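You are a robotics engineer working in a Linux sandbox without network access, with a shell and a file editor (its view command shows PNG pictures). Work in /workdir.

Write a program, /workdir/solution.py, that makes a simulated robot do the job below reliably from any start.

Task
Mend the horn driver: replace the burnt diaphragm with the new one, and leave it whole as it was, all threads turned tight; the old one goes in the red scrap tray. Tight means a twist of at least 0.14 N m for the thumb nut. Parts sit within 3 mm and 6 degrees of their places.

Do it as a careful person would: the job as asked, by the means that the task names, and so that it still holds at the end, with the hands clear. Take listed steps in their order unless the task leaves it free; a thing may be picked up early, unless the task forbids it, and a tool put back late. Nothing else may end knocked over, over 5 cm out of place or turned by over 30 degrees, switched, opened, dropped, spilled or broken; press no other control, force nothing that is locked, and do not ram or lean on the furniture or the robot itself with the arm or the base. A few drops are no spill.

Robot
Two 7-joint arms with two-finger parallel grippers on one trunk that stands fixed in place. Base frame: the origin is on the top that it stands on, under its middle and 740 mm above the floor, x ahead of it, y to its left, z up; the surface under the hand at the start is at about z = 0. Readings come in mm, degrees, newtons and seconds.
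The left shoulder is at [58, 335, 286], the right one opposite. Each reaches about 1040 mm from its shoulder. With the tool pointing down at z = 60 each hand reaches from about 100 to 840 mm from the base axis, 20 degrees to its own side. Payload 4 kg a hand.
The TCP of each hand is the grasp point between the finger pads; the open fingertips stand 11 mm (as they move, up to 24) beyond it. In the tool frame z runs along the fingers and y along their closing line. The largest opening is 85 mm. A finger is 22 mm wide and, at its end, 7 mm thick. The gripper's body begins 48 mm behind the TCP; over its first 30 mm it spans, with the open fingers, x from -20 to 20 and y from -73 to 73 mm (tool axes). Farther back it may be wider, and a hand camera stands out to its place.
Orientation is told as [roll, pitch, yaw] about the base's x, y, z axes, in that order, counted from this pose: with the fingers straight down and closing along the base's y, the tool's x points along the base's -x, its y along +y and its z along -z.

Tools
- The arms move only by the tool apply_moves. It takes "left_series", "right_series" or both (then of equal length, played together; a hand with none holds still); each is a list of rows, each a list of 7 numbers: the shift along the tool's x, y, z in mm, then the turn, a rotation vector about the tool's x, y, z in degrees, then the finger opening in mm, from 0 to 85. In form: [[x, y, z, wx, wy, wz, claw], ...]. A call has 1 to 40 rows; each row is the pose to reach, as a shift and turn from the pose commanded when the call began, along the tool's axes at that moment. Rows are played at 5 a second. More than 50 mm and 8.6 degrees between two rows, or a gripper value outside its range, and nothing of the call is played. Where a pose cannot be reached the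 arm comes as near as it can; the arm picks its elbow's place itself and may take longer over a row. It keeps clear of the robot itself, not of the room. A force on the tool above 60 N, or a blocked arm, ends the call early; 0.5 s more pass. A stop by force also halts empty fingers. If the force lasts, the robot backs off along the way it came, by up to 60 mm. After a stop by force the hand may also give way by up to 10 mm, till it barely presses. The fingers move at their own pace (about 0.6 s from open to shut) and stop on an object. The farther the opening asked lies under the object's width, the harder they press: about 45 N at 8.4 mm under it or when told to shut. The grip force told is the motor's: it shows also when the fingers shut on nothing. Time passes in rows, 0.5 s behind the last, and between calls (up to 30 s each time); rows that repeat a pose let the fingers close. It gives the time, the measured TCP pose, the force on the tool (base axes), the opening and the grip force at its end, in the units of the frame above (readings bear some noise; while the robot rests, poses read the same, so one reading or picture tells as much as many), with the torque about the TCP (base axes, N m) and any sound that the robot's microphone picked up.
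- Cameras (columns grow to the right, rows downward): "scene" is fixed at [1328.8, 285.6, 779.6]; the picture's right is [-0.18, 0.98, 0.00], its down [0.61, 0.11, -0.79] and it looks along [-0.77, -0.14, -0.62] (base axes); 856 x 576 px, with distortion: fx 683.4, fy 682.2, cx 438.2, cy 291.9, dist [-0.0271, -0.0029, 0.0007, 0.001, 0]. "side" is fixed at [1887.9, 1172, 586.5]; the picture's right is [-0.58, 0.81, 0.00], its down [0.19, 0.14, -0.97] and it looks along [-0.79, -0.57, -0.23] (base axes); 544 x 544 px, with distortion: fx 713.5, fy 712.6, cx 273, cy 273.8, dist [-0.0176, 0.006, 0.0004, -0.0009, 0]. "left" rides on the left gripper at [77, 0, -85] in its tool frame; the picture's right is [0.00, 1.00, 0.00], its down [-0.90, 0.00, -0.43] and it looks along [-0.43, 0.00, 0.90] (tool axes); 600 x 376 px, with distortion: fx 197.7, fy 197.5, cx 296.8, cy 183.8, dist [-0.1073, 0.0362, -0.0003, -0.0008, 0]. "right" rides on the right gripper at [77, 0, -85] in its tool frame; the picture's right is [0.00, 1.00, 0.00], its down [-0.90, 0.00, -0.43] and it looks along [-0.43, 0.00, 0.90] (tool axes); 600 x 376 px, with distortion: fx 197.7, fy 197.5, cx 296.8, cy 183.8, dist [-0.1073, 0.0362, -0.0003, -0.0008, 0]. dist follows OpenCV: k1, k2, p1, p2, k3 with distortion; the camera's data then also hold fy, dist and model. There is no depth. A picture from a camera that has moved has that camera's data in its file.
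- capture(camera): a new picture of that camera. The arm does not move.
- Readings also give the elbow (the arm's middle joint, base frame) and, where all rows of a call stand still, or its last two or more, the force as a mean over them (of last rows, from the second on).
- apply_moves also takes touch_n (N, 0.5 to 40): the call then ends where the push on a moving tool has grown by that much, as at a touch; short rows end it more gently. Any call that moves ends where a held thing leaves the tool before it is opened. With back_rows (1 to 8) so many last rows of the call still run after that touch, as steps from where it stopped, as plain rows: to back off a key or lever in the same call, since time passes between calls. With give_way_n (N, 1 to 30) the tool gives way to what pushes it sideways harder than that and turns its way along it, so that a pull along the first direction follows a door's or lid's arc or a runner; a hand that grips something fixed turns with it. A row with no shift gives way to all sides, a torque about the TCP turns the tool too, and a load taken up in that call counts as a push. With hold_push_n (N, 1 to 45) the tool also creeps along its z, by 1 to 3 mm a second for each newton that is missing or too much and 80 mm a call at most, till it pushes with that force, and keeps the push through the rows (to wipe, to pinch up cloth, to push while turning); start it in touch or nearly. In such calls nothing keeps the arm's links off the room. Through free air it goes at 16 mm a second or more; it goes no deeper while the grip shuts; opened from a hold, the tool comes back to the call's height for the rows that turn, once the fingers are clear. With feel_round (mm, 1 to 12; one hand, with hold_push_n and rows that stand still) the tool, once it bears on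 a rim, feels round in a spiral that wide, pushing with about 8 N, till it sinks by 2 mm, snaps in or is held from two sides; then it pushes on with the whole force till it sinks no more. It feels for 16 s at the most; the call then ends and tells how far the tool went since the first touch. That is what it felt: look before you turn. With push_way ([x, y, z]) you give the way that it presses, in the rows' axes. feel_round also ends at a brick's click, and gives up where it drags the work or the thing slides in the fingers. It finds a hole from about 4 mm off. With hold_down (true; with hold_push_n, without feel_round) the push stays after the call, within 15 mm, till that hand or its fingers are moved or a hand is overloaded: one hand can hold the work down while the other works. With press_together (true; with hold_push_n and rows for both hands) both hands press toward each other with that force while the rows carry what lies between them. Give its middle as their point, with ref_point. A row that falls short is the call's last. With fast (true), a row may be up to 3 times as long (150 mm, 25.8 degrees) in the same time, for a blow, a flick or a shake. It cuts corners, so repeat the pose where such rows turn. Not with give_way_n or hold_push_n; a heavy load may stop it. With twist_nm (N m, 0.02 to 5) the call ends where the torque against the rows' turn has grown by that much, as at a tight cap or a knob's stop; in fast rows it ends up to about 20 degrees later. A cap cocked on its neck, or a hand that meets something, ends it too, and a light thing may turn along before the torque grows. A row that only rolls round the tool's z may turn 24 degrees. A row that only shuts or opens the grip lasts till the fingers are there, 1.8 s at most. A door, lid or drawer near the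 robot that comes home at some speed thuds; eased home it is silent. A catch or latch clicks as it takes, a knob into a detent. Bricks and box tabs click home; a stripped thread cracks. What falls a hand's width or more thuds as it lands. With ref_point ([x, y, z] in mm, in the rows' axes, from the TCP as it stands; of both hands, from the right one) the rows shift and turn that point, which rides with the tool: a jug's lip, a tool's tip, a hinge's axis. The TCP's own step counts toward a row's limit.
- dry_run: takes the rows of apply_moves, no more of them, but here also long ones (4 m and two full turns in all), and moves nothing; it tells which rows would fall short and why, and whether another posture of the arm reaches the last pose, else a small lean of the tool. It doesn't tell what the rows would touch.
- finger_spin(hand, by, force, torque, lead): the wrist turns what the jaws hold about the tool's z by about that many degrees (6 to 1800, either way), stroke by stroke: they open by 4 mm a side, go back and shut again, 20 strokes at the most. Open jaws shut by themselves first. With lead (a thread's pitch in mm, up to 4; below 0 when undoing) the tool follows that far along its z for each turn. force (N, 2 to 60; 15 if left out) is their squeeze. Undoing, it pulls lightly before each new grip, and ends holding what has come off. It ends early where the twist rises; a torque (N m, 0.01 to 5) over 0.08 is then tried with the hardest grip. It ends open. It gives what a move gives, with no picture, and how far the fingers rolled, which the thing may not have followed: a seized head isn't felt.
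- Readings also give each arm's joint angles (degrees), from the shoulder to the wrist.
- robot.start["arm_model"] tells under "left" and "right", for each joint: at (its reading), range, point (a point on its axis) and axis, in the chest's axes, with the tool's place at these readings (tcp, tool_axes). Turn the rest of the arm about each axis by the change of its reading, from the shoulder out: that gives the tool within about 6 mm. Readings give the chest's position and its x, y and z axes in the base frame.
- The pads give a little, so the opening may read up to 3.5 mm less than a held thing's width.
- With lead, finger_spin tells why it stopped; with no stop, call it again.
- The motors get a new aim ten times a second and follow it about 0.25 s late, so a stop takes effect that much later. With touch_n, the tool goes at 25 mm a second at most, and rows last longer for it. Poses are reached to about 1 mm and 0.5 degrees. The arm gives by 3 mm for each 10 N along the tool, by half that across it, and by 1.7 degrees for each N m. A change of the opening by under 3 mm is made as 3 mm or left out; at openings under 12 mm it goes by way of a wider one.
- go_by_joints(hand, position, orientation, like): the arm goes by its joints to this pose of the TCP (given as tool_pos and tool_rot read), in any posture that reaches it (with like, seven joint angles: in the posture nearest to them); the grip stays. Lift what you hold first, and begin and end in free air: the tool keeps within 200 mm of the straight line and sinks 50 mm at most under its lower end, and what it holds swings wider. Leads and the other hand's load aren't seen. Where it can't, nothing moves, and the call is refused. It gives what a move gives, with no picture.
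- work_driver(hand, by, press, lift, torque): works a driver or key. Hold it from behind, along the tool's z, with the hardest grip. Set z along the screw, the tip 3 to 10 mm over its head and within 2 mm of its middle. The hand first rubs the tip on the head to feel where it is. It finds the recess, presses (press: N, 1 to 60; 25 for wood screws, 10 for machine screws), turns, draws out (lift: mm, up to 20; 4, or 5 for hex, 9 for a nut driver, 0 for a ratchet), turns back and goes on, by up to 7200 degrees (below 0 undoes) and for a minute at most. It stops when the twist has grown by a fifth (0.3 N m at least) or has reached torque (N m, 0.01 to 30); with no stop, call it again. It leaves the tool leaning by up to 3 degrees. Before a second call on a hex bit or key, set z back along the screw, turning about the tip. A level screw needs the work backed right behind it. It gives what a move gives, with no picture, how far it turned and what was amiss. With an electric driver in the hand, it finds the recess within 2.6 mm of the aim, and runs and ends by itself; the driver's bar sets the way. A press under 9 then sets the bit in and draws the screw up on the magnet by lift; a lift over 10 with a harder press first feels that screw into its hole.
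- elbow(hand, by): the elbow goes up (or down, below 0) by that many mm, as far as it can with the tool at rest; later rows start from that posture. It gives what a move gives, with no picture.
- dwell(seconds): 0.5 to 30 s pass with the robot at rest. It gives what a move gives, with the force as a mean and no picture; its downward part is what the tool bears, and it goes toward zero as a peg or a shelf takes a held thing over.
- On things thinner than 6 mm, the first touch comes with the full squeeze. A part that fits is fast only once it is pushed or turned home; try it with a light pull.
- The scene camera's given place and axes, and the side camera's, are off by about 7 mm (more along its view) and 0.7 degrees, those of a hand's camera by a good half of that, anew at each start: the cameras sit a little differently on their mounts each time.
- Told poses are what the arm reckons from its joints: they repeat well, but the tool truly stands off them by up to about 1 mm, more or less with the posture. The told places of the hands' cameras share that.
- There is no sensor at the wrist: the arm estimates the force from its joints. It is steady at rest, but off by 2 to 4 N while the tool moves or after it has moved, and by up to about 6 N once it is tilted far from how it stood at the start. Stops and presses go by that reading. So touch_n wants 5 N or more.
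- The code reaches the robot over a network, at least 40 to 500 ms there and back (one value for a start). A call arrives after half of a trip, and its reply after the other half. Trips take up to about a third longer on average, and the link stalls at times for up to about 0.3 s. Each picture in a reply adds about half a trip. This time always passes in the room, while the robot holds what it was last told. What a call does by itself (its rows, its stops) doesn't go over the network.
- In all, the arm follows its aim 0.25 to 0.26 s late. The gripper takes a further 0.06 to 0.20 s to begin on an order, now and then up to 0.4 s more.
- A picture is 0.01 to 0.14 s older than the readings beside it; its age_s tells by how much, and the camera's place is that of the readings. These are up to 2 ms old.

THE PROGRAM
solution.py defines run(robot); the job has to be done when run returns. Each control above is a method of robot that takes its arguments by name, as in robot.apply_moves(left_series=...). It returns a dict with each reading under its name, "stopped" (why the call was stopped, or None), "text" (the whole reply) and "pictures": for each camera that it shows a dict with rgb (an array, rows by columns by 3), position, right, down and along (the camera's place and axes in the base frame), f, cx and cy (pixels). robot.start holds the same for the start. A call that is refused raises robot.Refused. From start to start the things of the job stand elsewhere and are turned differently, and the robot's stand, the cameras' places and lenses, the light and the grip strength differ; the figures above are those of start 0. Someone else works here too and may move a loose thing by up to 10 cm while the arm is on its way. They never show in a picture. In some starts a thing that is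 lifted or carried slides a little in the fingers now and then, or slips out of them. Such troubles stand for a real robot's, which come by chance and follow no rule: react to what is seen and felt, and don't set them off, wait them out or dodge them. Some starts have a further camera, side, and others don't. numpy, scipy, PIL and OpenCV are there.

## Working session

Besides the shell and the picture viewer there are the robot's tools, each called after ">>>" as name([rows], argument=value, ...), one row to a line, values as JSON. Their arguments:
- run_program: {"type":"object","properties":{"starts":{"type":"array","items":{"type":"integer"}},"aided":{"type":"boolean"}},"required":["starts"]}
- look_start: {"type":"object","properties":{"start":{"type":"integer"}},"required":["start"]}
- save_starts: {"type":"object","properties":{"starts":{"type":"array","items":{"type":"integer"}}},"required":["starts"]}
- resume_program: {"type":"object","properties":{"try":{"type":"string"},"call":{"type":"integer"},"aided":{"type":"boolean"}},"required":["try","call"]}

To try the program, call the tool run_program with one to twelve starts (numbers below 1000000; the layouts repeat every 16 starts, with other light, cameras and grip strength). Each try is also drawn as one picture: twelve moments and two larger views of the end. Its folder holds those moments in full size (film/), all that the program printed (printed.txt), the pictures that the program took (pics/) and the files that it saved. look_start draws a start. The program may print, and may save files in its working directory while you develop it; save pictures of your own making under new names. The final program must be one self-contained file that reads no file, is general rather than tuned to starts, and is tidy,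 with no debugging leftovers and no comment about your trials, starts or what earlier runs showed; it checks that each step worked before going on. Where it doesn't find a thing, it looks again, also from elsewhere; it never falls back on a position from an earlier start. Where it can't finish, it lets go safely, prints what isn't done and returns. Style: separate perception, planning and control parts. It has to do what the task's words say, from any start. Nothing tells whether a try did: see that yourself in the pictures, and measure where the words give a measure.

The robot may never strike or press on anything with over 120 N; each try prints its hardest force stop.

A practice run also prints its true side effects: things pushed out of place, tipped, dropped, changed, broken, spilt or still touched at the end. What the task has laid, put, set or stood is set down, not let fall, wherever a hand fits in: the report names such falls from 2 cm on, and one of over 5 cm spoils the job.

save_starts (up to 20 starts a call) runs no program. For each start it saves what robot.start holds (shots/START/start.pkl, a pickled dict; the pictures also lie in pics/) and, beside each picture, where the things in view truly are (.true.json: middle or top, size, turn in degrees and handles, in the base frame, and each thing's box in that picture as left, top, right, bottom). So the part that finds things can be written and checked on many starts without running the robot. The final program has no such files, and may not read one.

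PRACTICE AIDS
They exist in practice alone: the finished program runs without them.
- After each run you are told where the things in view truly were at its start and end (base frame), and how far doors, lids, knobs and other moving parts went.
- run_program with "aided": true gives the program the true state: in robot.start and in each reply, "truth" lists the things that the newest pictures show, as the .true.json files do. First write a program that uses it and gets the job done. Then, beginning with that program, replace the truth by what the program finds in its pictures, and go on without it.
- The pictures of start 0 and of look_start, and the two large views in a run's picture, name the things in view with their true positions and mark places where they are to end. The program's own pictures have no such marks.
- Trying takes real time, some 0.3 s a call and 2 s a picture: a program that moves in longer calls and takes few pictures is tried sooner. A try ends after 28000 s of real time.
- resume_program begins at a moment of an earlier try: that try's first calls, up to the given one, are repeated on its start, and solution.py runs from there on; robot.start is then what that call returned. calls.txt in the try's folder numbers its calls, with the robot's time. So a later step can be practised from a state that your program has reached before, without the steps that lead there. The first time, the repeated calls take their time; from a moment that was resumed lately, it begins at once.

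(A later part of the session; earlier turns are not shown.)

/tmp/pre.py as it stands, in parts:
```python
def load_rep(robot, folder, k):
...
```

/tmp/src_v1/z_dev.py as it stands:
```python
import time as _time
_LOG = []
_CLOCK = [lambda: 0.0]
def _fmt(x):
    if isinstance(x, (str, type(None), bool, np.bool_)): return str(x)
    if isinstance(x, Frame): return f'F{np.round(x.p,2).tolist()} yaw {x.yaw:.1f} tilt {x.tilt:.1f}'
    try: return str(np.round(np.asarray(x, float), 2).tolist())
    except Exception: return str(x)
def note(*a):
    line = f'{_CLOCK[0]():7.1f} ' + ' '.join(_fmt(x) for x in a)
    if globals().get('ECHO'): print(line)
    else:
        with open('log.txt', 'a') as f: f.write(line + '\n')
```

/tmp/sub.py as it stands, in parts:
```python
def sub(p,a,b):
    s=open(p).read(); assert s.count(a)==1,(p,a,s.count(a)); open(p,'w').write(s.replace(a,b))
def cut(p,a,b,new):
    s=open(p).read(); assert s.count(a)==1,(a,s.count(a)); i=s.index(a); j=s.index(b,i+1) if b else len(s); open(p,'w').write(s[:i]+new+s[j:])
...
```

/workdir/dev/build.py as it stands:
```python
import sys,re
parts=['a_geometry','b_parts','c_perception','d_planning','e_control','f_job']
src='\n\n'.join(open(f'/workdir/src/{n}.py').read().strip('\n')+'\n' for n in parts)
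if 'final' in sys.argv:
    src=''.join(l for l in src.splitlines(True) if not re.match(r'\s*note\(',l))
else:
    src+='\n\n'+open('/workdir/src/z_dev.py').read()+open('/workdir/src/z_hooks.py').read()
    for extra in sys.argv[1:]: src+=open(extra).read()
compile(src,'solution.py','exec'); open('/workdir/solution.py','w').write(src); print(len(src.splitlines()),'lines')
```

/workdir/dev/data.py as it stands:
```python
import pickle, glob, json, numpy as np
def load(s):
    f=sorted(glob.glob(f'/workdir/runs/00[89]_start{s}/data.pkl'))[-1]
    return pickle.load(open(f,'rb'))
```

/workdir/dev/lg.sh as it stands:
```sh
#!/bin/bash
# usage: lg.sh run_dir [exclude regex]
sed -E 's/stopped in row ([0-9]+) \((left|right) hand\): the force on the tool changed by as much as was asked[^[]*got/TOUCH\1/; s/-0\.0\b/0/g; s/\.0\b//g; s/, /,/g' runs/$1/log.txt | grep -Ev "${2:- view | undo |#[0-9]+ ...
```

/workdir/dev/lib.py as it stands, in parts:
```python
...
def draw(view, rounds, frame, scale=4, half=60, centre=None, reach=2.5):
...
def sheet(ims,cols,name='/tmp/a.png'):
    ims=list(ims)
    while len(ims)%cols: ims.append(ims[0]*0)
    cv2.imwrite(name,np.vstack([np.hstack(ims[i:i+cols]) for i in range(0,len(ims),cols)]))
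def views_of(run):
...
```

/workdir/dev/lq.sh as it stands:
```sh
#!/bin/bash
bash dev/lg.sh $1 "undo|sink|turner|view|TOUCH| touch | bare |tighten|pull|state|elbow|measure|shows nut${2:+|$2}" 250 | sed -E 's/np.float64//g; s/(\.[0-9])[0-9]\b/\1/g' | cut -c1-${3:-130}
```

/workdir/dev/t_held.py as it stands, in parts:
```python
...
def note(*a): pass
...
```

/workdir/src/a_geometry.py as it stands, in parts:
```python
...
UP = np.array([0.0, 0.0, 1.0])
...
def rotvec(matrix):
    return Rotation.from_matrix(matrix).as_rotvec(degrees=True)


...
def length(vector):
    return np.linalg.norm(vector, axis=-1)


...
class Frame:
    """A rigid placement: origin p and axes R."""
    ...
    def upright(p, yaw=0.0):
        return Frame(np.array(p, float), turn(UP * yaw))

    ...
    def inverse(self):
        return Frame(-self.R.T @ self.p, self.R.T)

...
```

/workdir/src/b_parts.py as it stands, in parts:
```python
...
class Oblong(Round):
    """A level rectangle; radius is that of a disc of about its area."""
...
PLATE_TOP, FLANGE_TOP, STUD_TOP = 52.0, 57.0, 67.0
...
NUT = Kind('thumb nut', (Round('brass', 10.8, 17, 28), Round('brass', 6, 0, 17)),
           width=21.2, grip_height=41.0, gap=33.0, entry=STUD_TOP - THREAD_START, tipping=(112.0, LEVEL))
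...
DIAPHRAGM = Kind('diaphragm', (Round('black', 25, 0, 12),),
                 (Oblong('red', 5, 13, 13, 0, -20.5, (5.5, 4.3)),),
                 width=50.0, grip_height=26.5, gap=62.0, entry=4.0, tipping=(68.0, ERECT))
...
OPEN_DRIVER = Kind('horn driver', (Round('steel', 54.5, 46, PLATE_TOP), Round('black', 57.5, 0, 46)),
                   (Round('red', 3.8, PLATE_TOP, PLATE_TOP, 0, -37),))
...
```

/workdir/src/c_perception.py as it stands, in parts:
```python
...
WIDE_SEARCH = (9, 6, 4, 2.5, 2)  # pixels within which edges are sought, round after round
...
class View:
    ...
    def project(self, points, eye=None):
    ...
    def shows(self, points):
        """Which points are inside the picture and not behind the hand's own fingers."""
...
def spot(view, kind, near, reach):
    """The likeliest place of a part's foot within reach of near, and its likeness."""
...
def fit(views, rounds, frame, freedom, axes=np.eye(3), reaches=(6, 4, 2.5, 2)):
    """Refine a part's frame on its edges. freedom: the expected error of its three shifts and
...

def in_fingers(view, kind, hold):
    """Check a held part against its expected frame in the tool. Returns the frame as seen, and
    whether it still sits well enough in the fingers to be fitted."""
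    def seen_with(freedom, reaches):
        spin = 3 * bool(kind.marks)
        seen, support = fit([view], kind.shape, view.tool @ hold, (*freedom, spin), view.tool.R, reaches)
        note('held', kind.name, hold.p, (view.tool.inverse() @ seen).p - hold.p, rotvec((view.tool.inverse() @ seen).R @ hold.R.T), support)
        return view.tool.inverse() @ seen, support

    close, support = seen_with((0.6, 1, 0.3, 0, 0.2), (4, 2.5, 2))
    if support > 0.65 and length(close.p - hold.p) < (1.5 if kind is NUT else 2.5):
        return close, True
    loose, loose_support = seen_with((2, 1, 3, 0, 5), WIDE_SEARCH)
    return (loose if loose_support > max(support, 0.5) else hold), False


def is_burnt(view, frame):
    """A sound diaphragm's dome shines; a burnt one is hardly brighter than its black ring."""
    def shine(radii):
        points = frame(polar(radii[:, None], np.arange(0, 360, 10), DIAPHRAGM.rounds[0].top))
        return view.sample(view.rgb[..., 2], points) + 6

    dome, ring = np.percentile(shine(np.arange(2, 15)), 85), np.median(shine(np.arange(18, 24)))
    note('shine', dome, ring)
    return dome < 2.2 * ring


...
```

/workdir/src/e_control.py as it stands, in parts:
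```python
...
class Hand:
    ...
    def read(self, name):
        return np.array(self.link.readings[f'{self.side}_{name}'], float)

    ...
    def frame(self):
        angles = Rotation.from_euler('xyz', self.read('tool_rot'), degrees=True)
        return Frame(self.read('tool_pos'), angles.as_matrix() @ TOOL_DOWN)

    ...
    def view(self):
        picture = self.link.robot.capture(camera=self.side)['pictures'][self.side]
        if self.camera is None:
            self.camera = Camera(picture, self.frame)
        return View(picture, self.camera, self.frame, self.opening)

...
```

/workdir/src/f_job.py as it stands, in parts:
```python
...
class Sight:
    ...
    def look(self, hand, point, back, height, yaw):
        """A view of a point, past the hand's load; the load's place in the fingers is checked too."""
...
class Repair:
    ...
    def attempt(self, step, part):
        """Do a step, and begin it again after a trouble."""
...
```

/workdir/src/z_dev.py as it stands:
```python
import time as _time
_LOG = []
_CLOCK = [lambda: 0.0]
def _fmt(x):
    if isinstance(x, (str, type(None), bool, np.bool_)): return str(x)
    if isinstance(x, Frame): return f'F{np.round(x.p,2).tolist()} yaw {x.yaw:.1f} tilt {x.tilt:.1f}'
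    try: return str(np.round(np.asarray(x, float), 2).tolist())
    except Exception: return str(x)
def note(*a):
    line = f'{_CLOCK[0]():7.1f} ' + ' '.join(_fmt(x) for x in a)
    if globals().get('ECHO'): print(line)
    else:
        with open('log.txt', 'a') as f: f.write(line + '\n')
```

```bash
cd /workdir && cat > /tmp/e.py <<'E'
exec(open('/workdir/dev/sub.py').read())
cut(P,"def in_fingers(view, kind, hold):","def is_burnt(view, frame):",'''def in_fingers(view, kind, hold):
    """Check a held part against its expected frame in the tool. Returns the frame as seen, and
    whether it still sits well enough in the fingers to be fitted."""
    def seen_with(freedom, reaches):
        spin = 3 * bool(kind.marks)
        seen, support = fit([view], kind.shape, view.tool @ hold, (*freedom, spin), view.tool.R, reaches)
        note('held', kind.name, hold.p, (view.tool.inverse() @ seen).p - hold.p, rotvec((view.tool.inverse() @ seen).R @ hold.R.T), support)
        return view.tool.inverse() @ seen, support

    close, support = seen_with((0.6, 1, 0.3, 0, 0.2), (4, 2.5, 2))
    loose, loose_support = seen_with((2, 1, 3, 0, 5), WIDE_SEARCH)
    tipped = loose_support > support and length(loose.R[:, 2] - hold.R[:, 2]) > np.radians(3.2)
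    if support > 0.65 and length(close.p - hold.p) < (1.5 if kind is NUT else 2.5) and not tipped:
        return close, True
    return (loose if loose_support > max(support, 0.5) else hold), False


''')
E
python3 /tmp/e.py; cat dev/sub.py; cat /tmp/pre.py; cat /tmp/x.py; sed -n '215,228p' runs/025_start106/calls.txt; grep "state" runs/025_start106/log.txt runs/025_start103/log.txt
```

```text
def sub(p,a,b):
    s=open(p).read(); assert s.count(a)==1,(p,a,s.count(a)); open(p,'w').write(s.replace(a,b))
def cut(p,a,b,new):
    s=open(p).read(); assert s.count(a)==1,(a,s.count(a)); i=s.index(a); j=s.index(b,i+1) if b else len(s); open(p,'w').write(s[:i]+new+s[j:])
G='/workdir/src/a_geometry.py'; B='/workdir/src/b_parts.py'; P='/workdir/src/c_perception.py'; D='/workdir/src/d_planning.py'; C='/workdir/src/e_control.py'; J='/workdir/src/f_job.py'
def load_rep(robot, folder, k):
    _ROBOT[0] = robot
    rep = _Up(_gzip.open(f'/workdir/runs/{folder}/state{k}.pkl')).load(); _N[0] = rep._n
    rep.planner.driver = rep.sight.driver
    rep.planner.ground = np.where(ndimage.binary_dilation(rep.planner.table.mat, iterations=6), HOLDER_TOP + 2, 6.0)
    for h in rep.arms.hands: h.fell_short = False
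    _CLOCK[0] = lambda: rep.arms.hands[0].link.readings['t']
    Repair.attempt = _attempt
    return rep
def guarded(f):
    def run(robot):
        try: f(robot)
        except Exception: note(_tb.format_exc()); print(_tb.format_exc()[-600:])
        finally: _pickle.dump(_VIEWS, open('views.pkl', 'wb'))
    return run
def regain(rep, nut):
    def step(nut):
        hand, low, high = rep.handling.turner(nut)
        seat = rep.sight.driver.frame @ nut.seat
        targets = tuple(seat @ Frame.upright([0, 0, 0], yaw) for yaw in range(0, 360, 45))
        h = rep.handling.fetch(nut, Goal(hand, seat.p, targets, True))
        rep.handling.fit(h, high); note('FITTED', nut.name); print('fitted', nut.name)
        h.shift(30 * UP, 8)
        rep.handling.put_aside(h, Goal(h, seat.p))
    try: rep.attempt(step, nut)
    except Trouble as t: print('FAILED', t); rep.arms.withdraw()
@guarded
def run(robot):
    rep = load_rep(robot, '022_start28', 7); H, P, S = rep.handling, rep.planner, rep.sight
    right, left = rep.arms.hands; left.link.readings = robot.start; left.claw = 70; rep.arms.busy = left
    S.cover.frame = Frame.upright([160, 535, 108], -47); S.cover.lost = True
    rep.attempt(rep.put_on, S.cover); print('cover on')
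    rep.attempt(rep.take_off, S.cover)
    rep.attempt(rep.take_off, S.new)
    S.new.frame = S.new.frame @ DIAPHRAGM.resting(180)
    keep = Sight.locate; Sight.locate = lambda *a: True
    for k in range(3):
        H.fetch(S.new, Goal(left, S.driver.frame.p))
        if not S.new.overturned: break
    Sight.locate = keep
    note('NOW INVERTED'); S.new.lost = True
    rep.attempt(rep.put_on, S.new); print('new on')
    rep.attempt(rep.put_on, S.cover); print('cover on')
215 623.9 s apply_moves
216 626.2 s apply_moves
217 628.3 s apply_moves
218 630.5 s apply_moves
219 633.0 s apply_moves
220 634.6 s apply_moves
221 636.1 s apply_moves
222 637.6 s apply_moves
223 639.4 s apply_moves
224 639.6 s capture
225 642.3 s apply_moves
226 642.5 s capture
227 644.4 s apply_moves
228 644.6 s capture
runs/025_start106/log.txt:   53.5    state 0.0 call 25.0 rss 373.0 76275
runs/025_start106/log.txt:   87.0    state 1.0 call 38.0 rss 373.0 82259
runs/025_start106/log.txt:  227.6    state 2.0 call 77.0 rss 373.0 82286
runs/025_start106/log.txt:  359.2    state 3.0 call 117.0 rss 373.0 82305
runs/025_start106/log.txt:  500.8    state 4.0 call 156.0 rss 373.0 82322
runs/025_start106/log.txt:  524.7    state 5.0 call 169.0 rss 373.0 82365
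runs/025_start106/log.txt:  597.7    state 6.0 call 204.0 rss 373.0 87977
runs/025_start106/log.txt:  639.4    state 7.0 call 224.0 rss 373.0 88000
runs/025_start106/log.txt:  668.5    state 8.0 call 241.0 rss 373.0 88000
runs/025_start106/log.txt:  856.1    state 9.0 call 296.0 rss 373.0 88053
runs/025_start106/log.txt: 1032.4    state 10.0 call 342.0 rss 373.0 88053
runs/025_start106/log.txt: 1295.8    state 11.0 call 430.0 rss 373.0 88593
runs/025_start106/log.txt: 1297.5    state 12.0 call 432.0 rss 373.0 88593
runs/025_start103/log.txt:   44.5    state 0.0 call 26.0 rss 369.0 75517
runs/025_start103/log.txt:   74.5    state 1.0 call 40.0 rss 369.0 85198
runs/025_start103/log.txt:  193.3    state 2.0 call 80.0 rss 369.0 85222
runs/025_start103/log.txt:  316.8    state 3.0 call 120.0 rss 369.0 85240
runs/025_start103/log.txt:  442.9    state 4.0 call 168.0 rss 369.0 85247
runs/025_start103/log.txt:  464.1    state 5.0 call 181.0 rss 369.0 85291
runs/025_start103/log.txt:  562.9    state 6.0 call 226.0 rss 369.0 86968
runs/025_start103/log.txt:  628.6    state 7.0 call 259.0 rss 369.0 86973
runs/025_start103/log.txt:  659.7    state 8.0 call 278.0 rss 369.0 86973
runs/025_start103/log.txt:  818.4    state 9.0 call 322.0 rss 369.0 86986
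runs/025_start103/log.txt:  983.7    state 10.0 call 367.0 rss 369.0 86986
```

```bash
cd /workdir && cat > /tmp/x.py <<'E'
def tr(rep, hand):
    r = hand.link.robot.capture(camera=hand.side)
    for t in r['truth']:
        if t['name'] in ('horn driver','new diaphragm'): note('TRUE', t)
@guarded
def run(robot):
    rep = load_rep(robot, '025_start106', 7); H, P, S = rep.handling, rep.planner, rep.sight
    right, left = rep.arms.hands; right.link.readings = robot.start
    def views():
        for yaw in (-2, -90):
            for back, h in ((90, 120), (45, 120), (0, 120), (-40, 120)):
                S.look(right, S.driver.frame.p, back, h, yaw)
        note('DRIVER', S.driver.frame.p, S.driver.frame.yaw, S.new.frame.yaw); tr(rep, right)
    views()
    S.new.seated = False
    rep.attempt(rep.put_on, S.new); print('new on')
    views()
E
python3 dev/build.py /tmp/pre.py /tmp/x.py
```

```text
2333 lines
```

>>> resume_program(try="025_start106", call=224, aided=true)

```text
start 106: the program ran to its end; ended at 706 s after 51 calls; force stops 0; side effects: none; picture: runs/026_start106/film.png
truly, at the start (base frame, mm): horn driver middle [265.0, 325.0, 34.0], turned 153.0 degrees; new diaphragm middle [693.0, -412.0, 27.0], turned -2.0 degrees; driver back cover middle [265.0, 325.0, 62.0], turned 153.0 degrees; thumb nut middle [246.0, 288.0, 71.0], turned 153.0 degrees; thumb nut middle [306.0, 328.0, 71.0], turned 153.0 degrees; thumb nut middle [241.0, 360.0, 71.0], turned 153.0 degrees; horn driver leaflet middle [665.0, -43.0, 133.0], turned 8.0 degrees
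truly, at the end (base frame, mm): horn driver middle [264.0, 325.0, 34.0], turned 154.0 degrees; new diaphragm middle [265.0, 326.0, 59.0], turned 154.0 degrees; driver back cover middle [229.0, 175.0, 10.0], turned 150.0 degrees; thumb nut middle [440.0, 159.0, 14.0], turned -78.0 degrees; thumb nut middle [275.0, 54.0, 14.0], turned -75.0 degrees; thumb nut middle [335.0, 114.0, 14.0], turned -80.0 degrees; burnt diaphragm middle [743.0, -291.0, 23.0], turned 124.0 degrees
new on
```

```bash
cd /workdir && grep -E "TRUE|DRIVER|fit|seated|disc|held|grasp|touch" runs/026_start106/log.txt | cut -c1-200; cat > /tmp/t.py <<'E'
exec(open('/workdir/dev/lib.py').read())
V=views_of('026_start106'); print(len(V))
ims=[]
for v in (V[0],V[3],V[4],V[7],V[-8],V[-5],V[-4],V[-1]):
    ims.append(draw(v,(),Frame.upright([264.5,325.5,50]),scale=3,half=66))
sheet(ims,4)
E
python3 /tmp/t.py
```

```text
  657.4 DRIVER [264.87, 325.78, 0.0] 34.93 154.93
  657.4 TRUE {'name': 'horn driver', 'centre': [264.0, 325.0, 34.0], 'size': [115.0, 115.0, 67.0], 'yaw': 154.0, 'tilt': 0, 'foot_top_z': [0.0, 67.0]}
  657.4 TRUE {'name': 'new diaphragm', 'centre': [263.0, 326.0, 61.0], 'size': [50.0, 50.0, 13.0], 'yaw': 155.0, 'tilt': 7, 'foot_top_z': [51.0, 72.0]}
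  662.3 disc diaphragm 52.0 [261.98, 325.95, 54.72] 155.3 6.81 [155.93, 155.93] 0.86
  669.1 grasp new diaphragm 50.0 35.3
  673.2 held diaphragm [0.38, -0.01, 27.14] [-1.26, -0.05, -0.29] [-0.0, -0.34, -0.21] 0.93
  673.2 held diaphragm [0.38, -0.01, 27.14] [-1.55, -0.04, 0.01] [-0.0, -0.93, -0.1] 0.93
  680.4 touch stopped in row 9 (right hand): the force on the tool changed by as much as was asked; the commanded pose now lies on the row's line, as far along as the tool got 0.24 [0.7, -0.3, 0.1]
  680.4 fit new diaphragm [-0.22, 0.27, 0.24] [0.7, -0.3, 0.1]
  685.0 seated [0.18, 0.93, 0.0] 1.0
  705.2 DRIVER [264.21, 325.68, 0.0] 33.96 153.96
  705.2 TRUE {'name': 'horn driver', 'centre': [264.0, 325.0, 34.0], 'size': [115.0, 115.0, 67.0], 'yaw': 154.0, 'tilt': 0, 'foot_top_z': [0.0, 67.0]}
  705.2 TRUE {'name': 'new diaphragm', 'centre': [265.0, 326.0, 59.0], 'size': [50.0, 50.0, 13.0], 'yaw': 154.0, 'tilt': 0, 'foot_top_z': [52.0, 65.0]}
20
```

View /tmp/a.png

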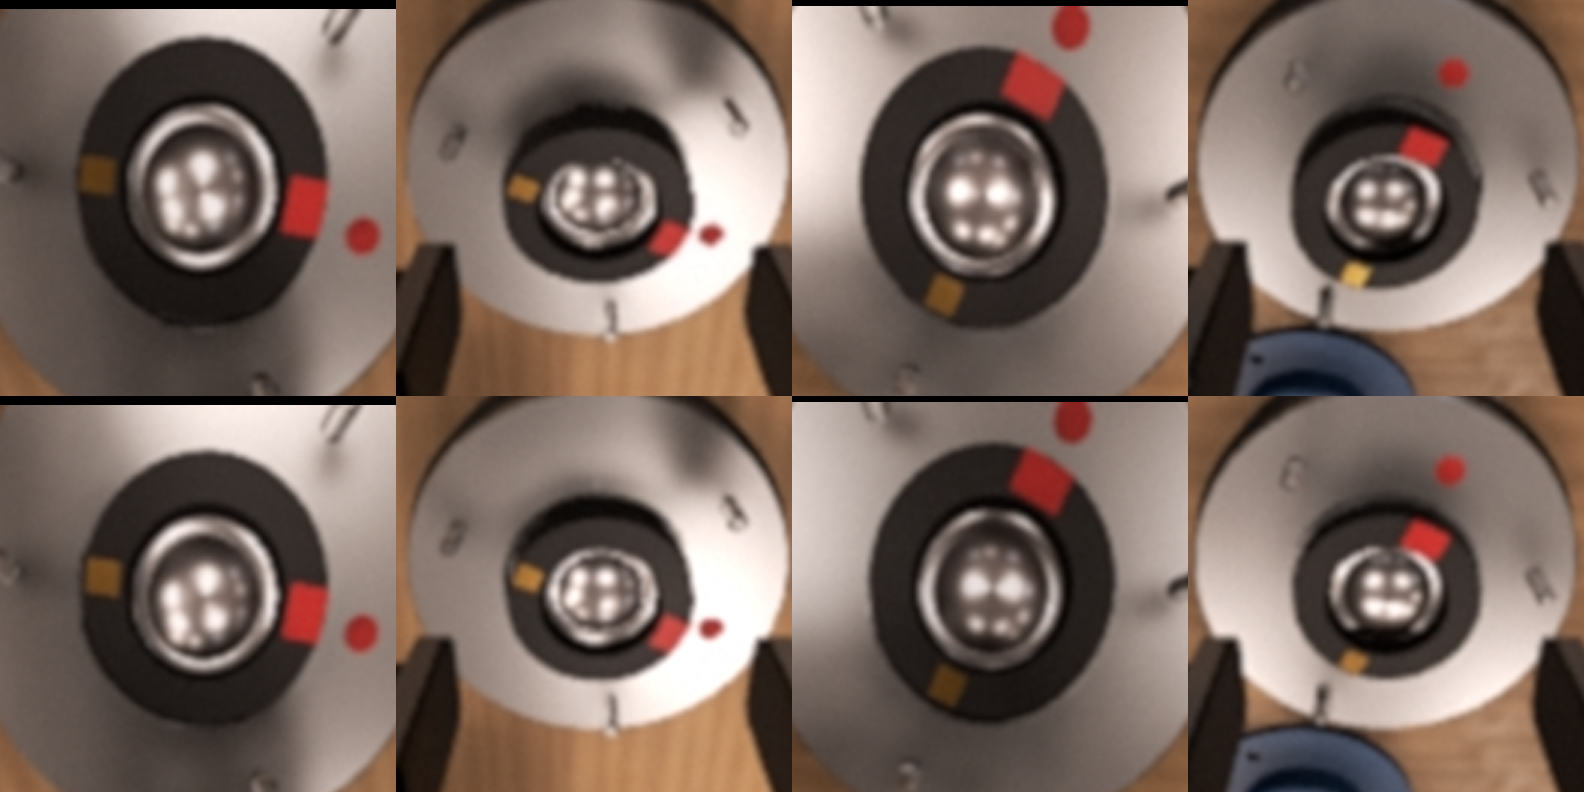

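```bash
cd /workdir && cat > /tmp/t.py <<'E'
exec(open('/workdir/dev/lib.py').read())
def note(*a): pass
V=views_of('026_start106')
BR=Oblong('brass',4,13,13,0,20.5,(3.5,3.5))
for name,W,drv in (('raised',V[:8],Frame.upright([264.87,325.78,0],154.93)),('seated',V[-8:],Frame.upright([264.21,325.68,0],153.96))):
  seat=drv@Frame.upright(PLATE_TOP*UP)
  for pair in ((1,2),(1,3),(0,3),(5,6),(5,7),(2,6),(3,7),(1,3,7),(1,2,6)):
    vs=[W[k] for k in pair]
    f,s=fit(vs,DIAPHRAGM.shape,seat,(5,)*6,reaches=WIDE_SEARCH)
    r,s1=fit(vs,DIAPHRAGM.marks,seat,(3,3,5,0,0,0))
    b,s2=fit(vs,(BR,),seat,(3,3,5,0,0,0))
    d,s3=fit(vs,OPEN_DRIVER.marks,drv,(3,3,5,0,0,0))
    print(name,pair,'all',(f.p-seat.p).round(1),round(f.tilt,1),round(s,2),'red',(r.p-seat.p).round(1),round(s1,2),'brass',(b.p-seat.p).round(1),round(s2,2),'dot',(d.p-drv.p).round(1),round(s3,2))
E
python3 /tmp/t.py| sed -E 's/array//g; s/ +/ /g; s/\[ /[/g'; grep -h "disc diaphragm" runs/025_*/log.txt runs/021_*/log.txt | awk '$NF>0.7' | sed -E 's/.*disc diaphragm [0-9.]+ \[[^,]*,[^,]*, ([^]]*)\] [^ ]+ ([^ ]+) .* ([0-9.]+)$/\1,\2/' | tr '\n' ' '
```

```text
raised (1, 2) all [-2.4 0.1 3.1] 6.7 0.91 red [-0.8 0.3 2. ] 0.98 brass [0.1 1.9 3.6] 0.75 dot [0.9 -0.2 -0.2] 0.85
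raised (1, 3) all [-2.4 0.1 2.7] 6.1 0.89 red [-0.6 0.4 1.1] 0.98 brass [0.2 1.8 2.7] 0.66 dot [1.3 0.1 -1.8] 0.78
raised (0, 3) all [-2.7 0.1 3.2] 6.6 0.8 red [-1.3 0.3 2.4] 0.96 brass [-1.1 -0.3 3.5] 0.77 dot [0.3 0. -0.4] 0.78
raised (5, 6) all [-2.7 0.6 4.2] 7.8 0.82 red [-1.2 0.2 1.8] 0.96 brass [-1.3 -0.6 4.9] 0.73 dot [0.2 -0.2 0.8] 1.0
raised (5, 7) all [-2.7 0.5 3.8] 7.4 0.83 red [-1.3 0.2 1.6] 0.93 brass [-0.9 0.3 4.2] 0.77 dot [0.3 -0.2 0.3] 1.0
raised (2, 6) all [-2.7 0.1 3.8] 7.7 0.87 red [-1. 0.2 2.4] 1.0 brass [-0.9 -0.1 4.2] 0.77 dot [0.3 -0.3 0.6] 0.85
raised (3, 7) all [-2.7 0. 3.2] 6.7 0.88 red [-1. -0. 1.7] 0.98 brass [-1. -0.5 3.2] 0.77 dot [0.4 -0.4 -0.2] 0.78
raised (1, 3, 7) all [-2.6 -0. 3.1] 6.8 0.89 red [-1. 0. 1.6] 0.99 brass [-1. -0.6 3.2] 0.77 dot [0.4 -0.4 -0.3] 0.85
raised (1, 2, 6) all [-2.6 0. 3.6] 7.6 0.9 red [-1. 0.2 2.2] 1.0 brass [-0.9 2. 7.1] 0.61 dot [0.3 -0.3 0.6] 0.9
seated (1, 2) all [-1. 0.5 1.6] 0.8 0.76 red [0.6 0.8 -0.1] 1.0 brass [-0.5 -1.6 -1. ] 0.64 dot [1.3 0.9 -1.9] 1.0
seated (1, 3) all [-0.7 0.7 1.4] 3.0 0.78 red [0.4 0.8 0.7] 1.0 brass [-0.6 -1.4 -0. ] 0.61 dot [1. 0.4 -0.6] 0.85
seated (0, 3) all [0.2 0.4 1. ] 4.6 0.78 red [0.7 0.8 0.3] 0.96 brass [0.4 0.4 -0.1] 0.88 dot [0.5 0.2 0.1] 0.9
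seated (5, 6) all [0.4 1.3 1.3] 1.5 0.87 red [0.6 0.7 0.2] 1.0 brass [0.4 0.5 -0.1] 0.75 dot [0.5 0.3 0.8] 1.0
seated (5, 7) all [0. 1.3 1.4] 1.6 0.86 red [0.5 0.7 -0.5] 1.0 brass [0.2 0.8 0.4] 0.82 dot [0.3 0.3 0.8] 1.0
seated (2, 6) all [0.2 0.5 0.1] 1.8 0.75 red [0.9 0.6 -0.5] 1.0 brass [0.4 0.4 -0.3] 0.79 dot [0.5 0.1 0. ] 1.0
seated (3, 7) all [0.1 0.7 0.6] 0.8 0.75 red [0.5 0.9 0.4] 1.0 brass [0.2 0.8 0.5] 0.8 dot [0.2 0.2 0.5] 0.92
seated (1, 3, 7) all [0. 0.7 0.6] 0.7 0.72 red [0.5 0.9 0.3] 1.0 brass [0.2 0.6 0.3] 0.77 dot [0.3 0.2 0.3] 0.93
seated (1, 2, 6) all [0.1 0.6 0.3] 1.7 0.72 red [0.7 0.8 -0.2] 1.0 brass [0.4 0.4 -0.4] 0.76 dot [0.5 0.1 -0.1] 0.95
  497.6 disc diaphragm -0.0 [336.41, 130.2, 0.28] -179.74 0.96 [175.0, 177.0] 0.95 20.07,1.64 0.16,0.97 19.8,1.72   589.1 disc diaphragm -0.0 [229.67, 144.94, 1.34] 59.09 1.61 [58.0, 61.0] 0.95 21.35,1.6   539.1 disc diaphragm -0.0 [260.7, 114.95, 0.16] 179.84 0.9 [-181.5, -179.5] 0.96 20.01,2.08 0.43,0.42 21.38,0.91 21.0,0.72 -0.28,0.89   570.3 disc diaphragm -0.0 [437.25, -166.43, 0.29] 125.66 1.1 [125.69, 125.69] 0.79 19.38,5.8 0.33,0.17 19.64,1.13 0.53,2.42 -0.15,0.32 -0.86,0.59   709.3 disc diaphragm -0.0 [199.32, 114.4, -0.07] -28.43 0.79 [] 0.85 -0.22,2.13 -0.14,1.19   798.9 disc diaphragm -0.0 [200.6, 115.31, -0.51] 149.27 0.49 [] 0.85 -0.53,1.9   539.1 disc diaphragm -0.0 [290.72, 85.67, -0.13] 119.97 0.26 120.85 0.94 19.49,0.23 0.03,3.43 19.59,1.33 0.48,0.28 20.13,0.5   643.8 disc diaphragm -0.0 [169.7, 100.42, 0.59] 0.43 1.31 2.0 0.95 21.24,2.76   515.7 disc diaphragm -0.0 [335.47, 145.0, 0.35] -179.83 1.36 179.0 0.95 20.63,1.28 0.07,1.62 19.48,1.37   670.9 disc diaphragm -0.0 [305.28, 310.35, 0.56] -30.36 0.17 -32.0 0.93 20.17,1.78 -0.46,1.77 18.5,2.16 0.72,0.6 -0.04,0.38   582.7 disc diaphragm -0.0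 [245.05, 68.81, -0.14] -121.25 0.75 -118.37 0.96 20.11,1.62 0.83,1.02 -0.48,2.17 19.02,2.03   589.7 disc diaphragm -0.0 [319.9, 280.5, 0.98] -31.1 0.98 -31.0 0.95   535.1 disc diaphragm -0.0 [276.11, 130.27, 0.15] 179.95 1.06 -179.42 0.95 20.05,0.87   607.3 disc diaphragm -0.0 [275.65, 205.52, 0.68] 29.5 0.69 28.0 0.97 
```

```bash
cd /workdir && bash dev/lq.sh 025_start104 "" 170 | grep -B12 -A14 "cannot be set" | cut -c1-170
```

```text
  793.1 spot thumb nut 2 [296.2,319.1,0] 0
  793.1 spot thumb nut 2 [349.2,408.1,0] 0.6
  793.1 move thumb nut 2 left 89.1 True [349.2,408.1,41,-165.2,0,0] 4
  797.9 spot thumb nut 2 [355.2,415.1,0] 0.8
  799.9 nut [353.7,417.0,0] 0 [352.8,414.1,8.0] 0 0.5 0.4 1.6
  799.9 nut [342.5,401.2,6.0] 75 [352.8,414.1,8.0] 0 0.8 0.8 2.5
  799.9 nut [343.5,401.4,10.8] 90 [352.8,414.1,8.0] 0 0.8 0.6 2.3
  799.9 nut [353.6,417.1,28] 180 [352.8,414.1,8.0] 0 0.6 0.5 1.8
  799.9 move thumb nut 2 left -137.4 False [351.0,411.7,27.0,-219.0,0,0] 4
  808.7 grasp thumb nut 2 28.2 34.8
  815.2 held thumb nut [0.6,13.5,21.4] [0.0,0.9,-0.0] [0,-0.0,0] 0.4
  815.2 held thumb nut [0.6,13.5,21.4] [-6.4,-1.1,5.7] [0,-33.2,0] 0.9
  815.2 TROUBLE the thumb nut 2 cannot be set down there 
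  822.2 held thumb nut [-5.8,12.3,27.1] [-0.1,0.1,-0.0] [0,-0.0,0] 0.8
  829.4 down thumb nut 2 -5.9 [0.3,-1,-0.7]
  832.2 move thumb nut 2 left 22.9 False [624.2,483.1,28.6,-120,-25.9,15] 4
  837.9 spot thumb nut 2 [614.9,471.9,-4.2] 0.7
  839.9 nut [617.0,468.1,0] 0 [616.8,467.3,7.8] 0 0.5 0.3 1.4
  839.9 nut [609.5,452.8,6.0] 75 [616.8,467.3,7.8] 0 0.8 0.5 2.3
  839.9 nut [608.1,454.0,10.8] 90 [616.8,467.3,7.8] 0 0.9 0.7 2.5
  839.9 nut [617.6,468.9,28] 180 [616.8,467.3,7.8] 0 0.6 0.4 1.7
  839.9 move thumb nut 2 left 9.9 False [624.7,482.3,28.6,-120.4,-25.8,15.2] 4
  848 grasp thumb nut 2 21.1 42.4
  863.4 down thumb nut 2 0.2 [0.2,1.1,1.9]
  866.1 move thumb nut 2 left 1064.7 True [620.0,474.6,41,-59.7,0,0] 4
  874.9 spot thumb nut 2 [618.9,475.6,0] 0.9
  877.3 nut [619.6,474.6,0] 0 [620.4,474.2,20.3] 0 0.9 0.8 2.7
```

```bash
cd /workdir && bash dev/lg.sh 025_start101 "sink|elbow|view|measure|bare" 200 | sed -n '/STEP screw on thumb nut 2/,/STEP screw on thumb nut 3/p' | grep -v " nut \[" | cut -c1-170
```

```text
  821.1 STEP screw on thumb nut 2
  821.1    state 9 call 322 rss 391 92481
  821.1 turner thumb nut 2 [('right',-34,16,-inf),('left',-261,-71,31)]
  821.1 move thumb nut 2 left 91.21 True [305.92,504.67,41,-64,0,0] 4
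  822.9 spot thumb nut 2 [306.88,504.63,0] 0.93
  824.6 move thumb nut 2 left 91.11 True [306.6,504.72,41,-75,0,0] 4
  830.3 grasp thumb nut 2 21.9 32
  840.5    #335 apply_moves TOUCH5
  840.5 touch TOUCH5 5.6 [-1.2,-1.5,0.1]
  841.7    #336 apply_moves TOUCH3
  841.7 touch TOUCH3 5.6 [-0.9,-1.3,0.2]
  841.7 fit thumb nut 2 [0.55,0.4,5.6] [-0.9,-1.3,0.2]
  859.3 felt thumb nut 2 [-3.45,-1.1,-1.3] [2.9,-5.7,4.6]
  860.5    #338 apply_moves TOUCH3
  860.5 touch TOUCH3 -1.3 [1.6,-3.5,0.7]
  866 started [372.1,377.9,100.5,-262.3,-1.23,0.14] [1.6,-4.4,4.3] [0.13,-0.06,0.11]
  867.5    #340 apply_moves TOUCH4
  867.5 pull TOUCH4 0 [1.3,-2.8,0]
  876.2 tighten 1803.7 188.8 False 0 [371.6,376.6,102.3,-261.21]
  884 tighten 1614.1 189.6 False 0 [371.2,377.4,101.6,-261.1]
  891.4 tighten 1423.9 190.2 False 0 [371.2,377.1,101.6,-261.5]
  898.9 tighten 1233.9 190 False 0 [371,377.4,100.7,-261.4]
  906.4 tighten 1043.5 190.4 False 0 [371.1,378,101.4,-261.6]
  913.7 tighten 853.2 190.3 False 0 [370.8,377.6,99.9,-261.4]
  920.5 tighten 663.1 190.1 False 0 [370.8,378,100.3,-261.5]
  928.5 tighten 472.6 190.5 False 0 [370.6,378.2,99.6,-261.7]
  935.7 tighten 281.3 191.3 False 0 [370.2,378,98.6,-261.9]
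  948.7 tighten 90.7 190.6 False 0 [369.8,378.9,99.5,-261.41]
  968.8    #363 finger_spin the twist at the wrist rose to the torque asked for fingers rolled: 99 | strokes: 3 | stopped: the twist at the wrist rose to the torque asked
  968.8 tighten 41.9 48.8 True 1 [370.2,379.3,97.7,-120.1]
  983.2    #365 finger_spin the twist at the wrist rose to the torque asked for fingers rolled: 21 | strokes: 2 | stopped: the twist at the wrist rose to the torque asked
  983.2 tighten 20.41 21.49 True 1 [370.3,380.1,97.8,-92.6]
  996.8 tighten -169.59 190 False 0 [370.2,379.4,97.1,-261.1]
 1013.7    #369 finger_spin the twist at the wrist rose to the torque asked for fingers rolled: 22 | strokes: 2 | stopped: the twist at the wrist rose to the torque asked
 1013.7 tighten -196.29 26.7 True 1 [370.1,379.3,98.3,-98.2]
 1026.3 tighten -386.59 190.3 False 0 [370.1,379.2,97.2,-261.3]
 1041.1    #373 finger_spin the twist at the wrist rose to the torque asked for fingers rolled: 0 | strokes: 2 | stopped: the twist at the wrist rose to the torque asked 
 1041.1 tighten -386.39 -0.2 True 1 [370.2,379.6,98.5,-71.5]
 1055 tighten -576.88 190.5 False 0 [370.8,376.8,98.2,-261.5]
 1070.5    #377 finger_spin the twist at the wrist rose to the torque asked for fingers rolled: 1 | strokes: 2 | stopped: the twist at the wrist rose to the torque asked 
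 1070.5 tighten -577.78 0.9 True 1 [371.1,376.3,98.2,-72.1]
 1086.5    #379 finger_spin the twist at the wrist rose to the torque asked for fingers rolled: 60 | strokes: 3 | stopped: the twist at the wrist rose to the torque asked
 1086.5 tighten -640.39 62.6 True 1 [370.9,380.2,98,-133.8]
 1099.8    #381 finger_spin the twist at the wrist rose to the torque asked for fingers rolled: 1 | strokes: 2 | stopped: the twist at the wrist rose to the torque asked 
 1099.8 tighten -641.89 1.5 True 2 [369.9,380.3,97.9,-72.6]
 1105.7 STEP screw on thumb nut 3
```

```bash
cd /workdir && bash dev/lg.sh 025_start104 "sink|elbow|measure|undo| nut \[|tighten|pull|TOUCH|turner|state" 200 | sed -n '/STEP take off thumb nut 2/,/STEP screw on thumb nut 2/p' | cut -c1-130 | grep -E "view|down|STEP|grasp|thud|sound|bare"; cat > /tmp/t.py <<'E'
exec(open('/workdir/dev/lib.py').read())
V=views_of('025_start104')
for i,v in enumerate(V):
    if 18<i<50 and v.camera.wood is not None:
        out=[]
        for p in ((296,319),(353,414)):
            p=np.array([*p,0.])
            if v.shows(p+20*UP): out.append(round(float(spot(v,NUT,p,12)[1]),2))
            else: out.append(None)
        print(i,v.side,out,end='; ')
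E
python3 /tmp/t.py
```

```text
  199.1 STEP take off thumb nut 2
  205.9    #84 view 22 left [445,328,119,-280] j3 -39 
  212 grasp thumb nut 2 22.1 34.2
  313.7    #117 view 23 left [363,306,135,-60] j3 31 
  313.7 bare [335,355,0] 0
  320 down thumb nut 2 -0.1 [0.4,1.5,0.3]
  322.8 STEP take off thumb nut 3
  328.8    #124 view 24 left [404,312,120,-220] j3 -10 
  334.7 grasp thumb nut 3 22.1 36.3
  444.1    #165 view 25 left [292,187,111,-120] j3 2 
  444.1 bare [320,235,0] 0
  450.4 down thumb nut 3 0.28 [1,1.1,0.1]
  453.1 STEP take off cover
  455.7    #172 view 26 left [428,239,120,-101] j3 6 
  461.7 grasp cover 60.8 34.5
  466.6    #178 view 27 left [539,377,110,-121] j3 2 
  466.6 bare [590,460,0] 0
  474.1 down cover -0.05 [0.2,0.1,-1.1]
  477 STEP put the burnt diaphragm in the tray
  487.5    #186 view 28 right [378,271,182,-212] j3 -29 
  489.5    #188 view 29 right [375,284,112,-222] j3 -29 
  493.7    #190 view 30 right [412,246,112,-122] j3 -43 
  496.9    #192 view 31 right [456,241,111,-61] j3 -51 
  499.5    #194 view 32 right [424,243,113,-22] j3 -54 
  506.3    #196 view 33 right [377,283,120,-222] j3 -28 
  512.8 grasp burnt diaphragm 49.6 42.3
  521.1    #202 view 34 right [680,-146,133,-225] j3 -30 
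  530 down burnt diaphragm 2.71 [0.9,0.6,1.8]
  535.6    #210 view 35 right [670,-211,136,-169] j3 -41 
  535.6 STEP fit the new diaphragm
  539.3    #212 view 36 right [722,-386,106,-150] j3 -44 
  541.2    #214 view 37 right [767,-359,80,-150] j3 -42 
  547.7 grasp new diaphragm 49.6 42
  559    #220 view 38 right [466,229,121,-62] j3 -60 
  595.9    #232 view 39 right [459,243,120,-62] j3 -52 
  595.9 STEP fit the cover
  607.8    #235 view 40 left [550,409,94,-90] j3 9 
  609.7    #237 view 41 left [590,462,67,-90] j3 9 
  615.5 grasp cover 60.8 34.4
  621.3    #243 view 42 left [381,207,150,-127] j3 -2 
  633.7    #250 view 43 left [427,239,120,-102] j3 4 
  633.7 STEP screw on thumb nut 1
  636.5    #252 view 44 left [387,366,103,-99] j3 6 
  638.5    #254 view 45 left [394,415,76,-99] j3 6 
  645 grasp thumb nut 1 21.8 42.5
  650    #260 view 46 left [445,238,137,-81] j3 8 
  786.5 STEP screw on thumb nut 2
19 left [0.0, None]; 20 left [0.0, None]; 21 left [None, 0.0]; 22 left [0.0, None]; 23 left [0.0, 0.0]; 24 left [None, None]; 25 left [0.0, None]; 26 left [0.0, None]; 27 left [None, None]; 28 right [0.0, None]; 29 right [0.0, None]; 30 right [0.0, 0.0]; 31 right [None, None]; 32 right [None, 0.0]; 33 right [0.0, None]; 34 right [None, None]; 35 right [None, None]; 36 right [None, None]; 37 right [None, None]; 38 right [None, None]; 39 right [None, None]; 40 left [None, 0.0]; 41 left [None, None]; 42 left [0.0, None]; 43 left [0.0, None]; 44 left [None, 0.0]; 45 left [None, None]; 46 left [0.0, None]; 47 left [0.0, 0.0]; 48 left [None, 0.78]; 49 left [0.0, 0.61]; 
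```

```bash
cd /workdir && cat > /tmp/t.py <<'E'
exec(open('/workdir/dev/lib.py').read())
V=views_of('025_start104')
ims=[]
for i in (24,25,26,27,28,29,30,31,32,33,38,39,42,43,44,45,46,47):
    v=V[i]; im=np.uint8(v.rgb)[...,::-1].copy()
    for p in ((335,355,20),(353,414,8)):
        q=v.project(np.array(p,float)); cv2.circle(im,tuple(np.int32(q)),22,(0,255,0),1)
    cv2.putText(im,str(i),(10,30),0,1,(255,255,255),2)
    ims.append(cv2.resize(im,None,fx=0.66,fy=0.66,interpolation=cv2.INTER_AREA))
sheet(ims,4)
E
python3 /tmp/t.py
```

```text
(no output)
```

View /tmp/a.png

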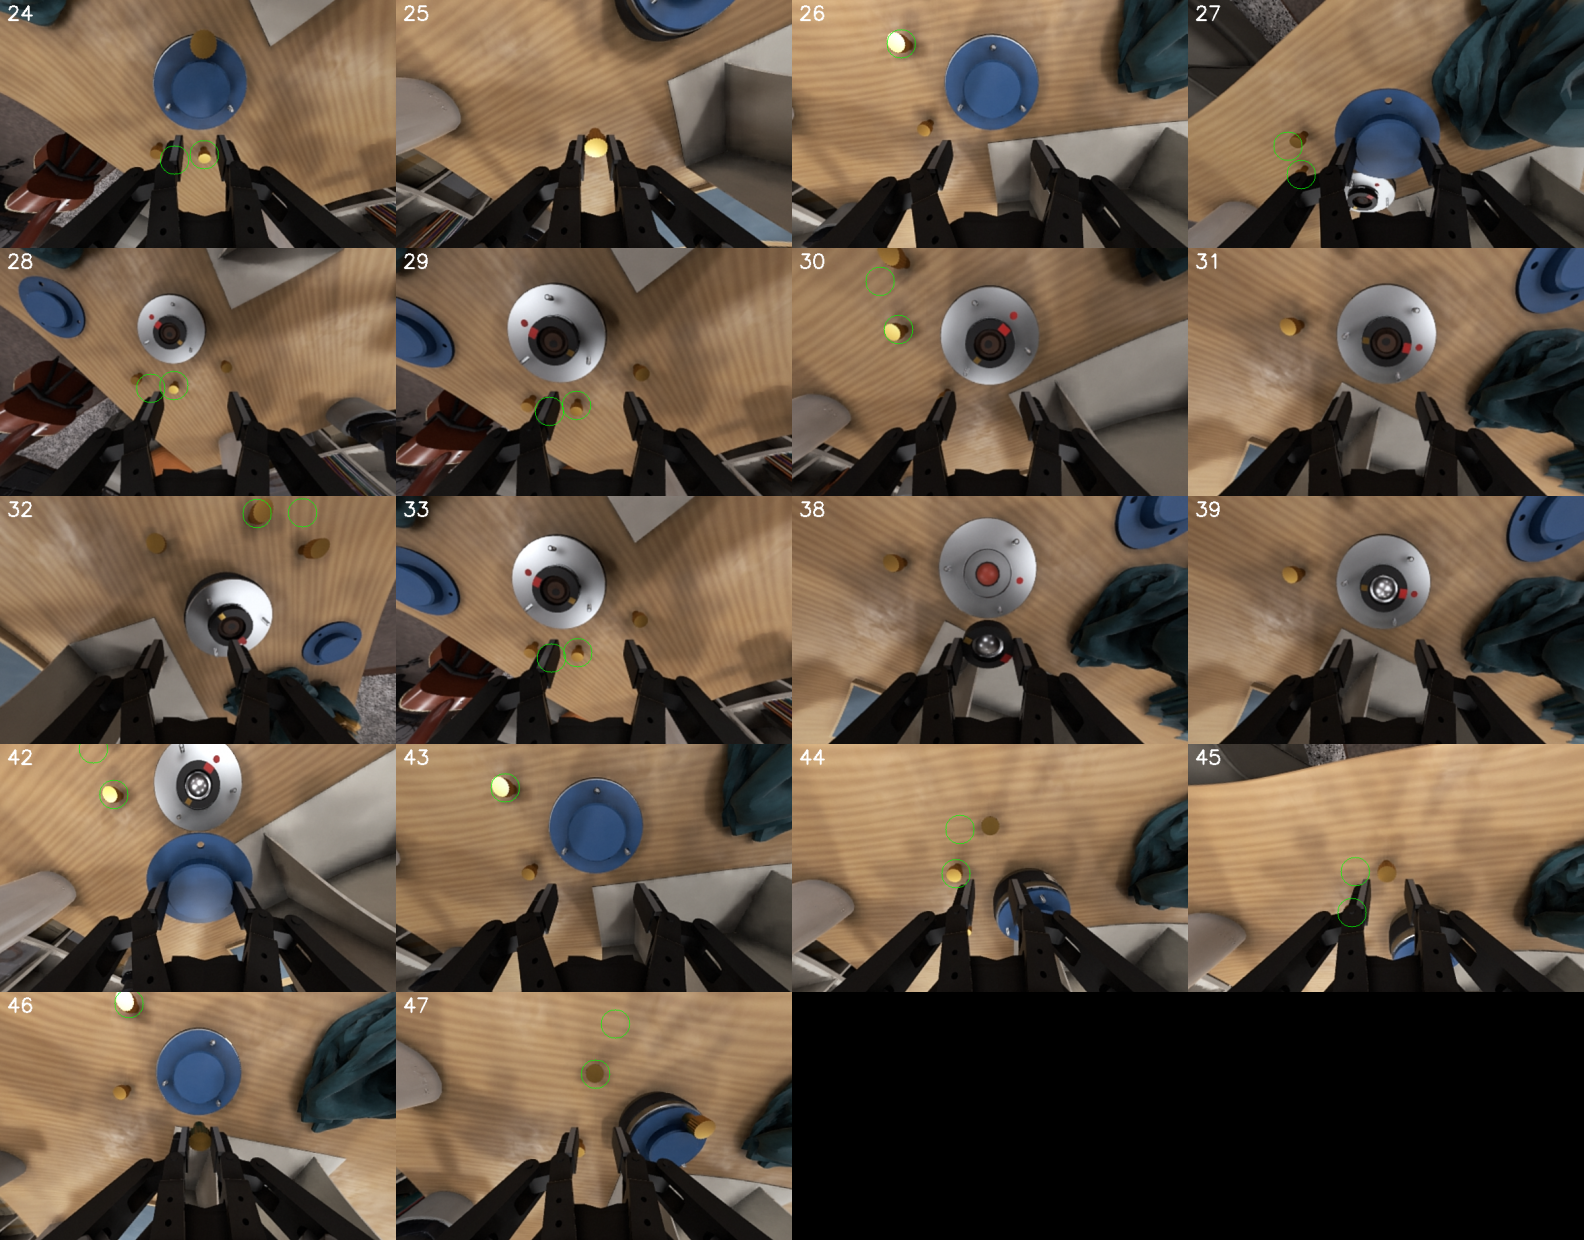

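```bash
cd /workdir && bash dev/lg.sh 025_start104 "measure|undo|tighten|turner|state" 220 | awk '$1>778 && $1<800' | cut -c1-200; sed -n '/^30[0-9] /p' runs/025_start104/calls.txt | head -0; cat > /tmp/t.py <<'E'
exec(open('/workdir/dev/lib.py').read())
V=views_of('025_start104')
sheet([np.uint8(V[i].rgb)[...,::-1] for i in (47,48,49,50)],2)
E
python3 /tmp/t.py
```

```text
  779.9    #291 finger_spin the twist at the wrist rose to the torque asked for fingers rolled: 2 | strokes: 2 | stopped: the twist at the wrist rose to the torque asked for
  786.5 elbow [231.1,326.3,670.18] [230.9,324.1,670]
  786.5 STEP screw on thumb nut 2
  786.5 move thumb nut 2 left 90.94 True [334.32,355.25,41,-75.2,0,0] 4
  788.6    #296 view 47 left [339,306,103,-84] j3 4 
  788.6 spot thumb nut 2 [333.28,356.21,0] 0.93
  790.6    #298 view 48 left [333,356,77,-76] j3 6 
  793.1    #300 view 49 left [373,324,128,-39] j3 19 
  793.1 spot thumb nut 2 [296.24,319.17,0] 0
  793.1 spot thumb nut 2 [349.24,408.17,0] 0.6
  793.1 move thumb nut 2 left 89.14 True [349.24,408.17,41,-165.2,0,0] 4
  797.9    #302 view 50 left [300,396,102,-165] j3 -12 
  797.9 spot thumb nut 2 [355.2,415.13,0] 0.8
  799.9    #304 view 51 left [355,415,76,-165] j3 -10 
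  799.9 nut [353.78,417.01,0] 0 [352.84,414.17,8.09] 0 0.59 0.42 1.69
  799.9 nut [342.56,401.29,6.03] 75 [352.84,414.17,8.09] 0 0.85 0.85 2.56
  799.9 nut [343.57,401.41,10.8] 90 [352.84,414.17,8.09] 0 0.84 0.69 2.38
  799.9 nut [353.61,417.12,28] 180 [352.84,414.17,8.09] 0 0.67 0.5 1.84
  799.9 move thumb nut 2 left -137.44 False [351.07,411.79,27.03,-219.04,0,0] 4
```

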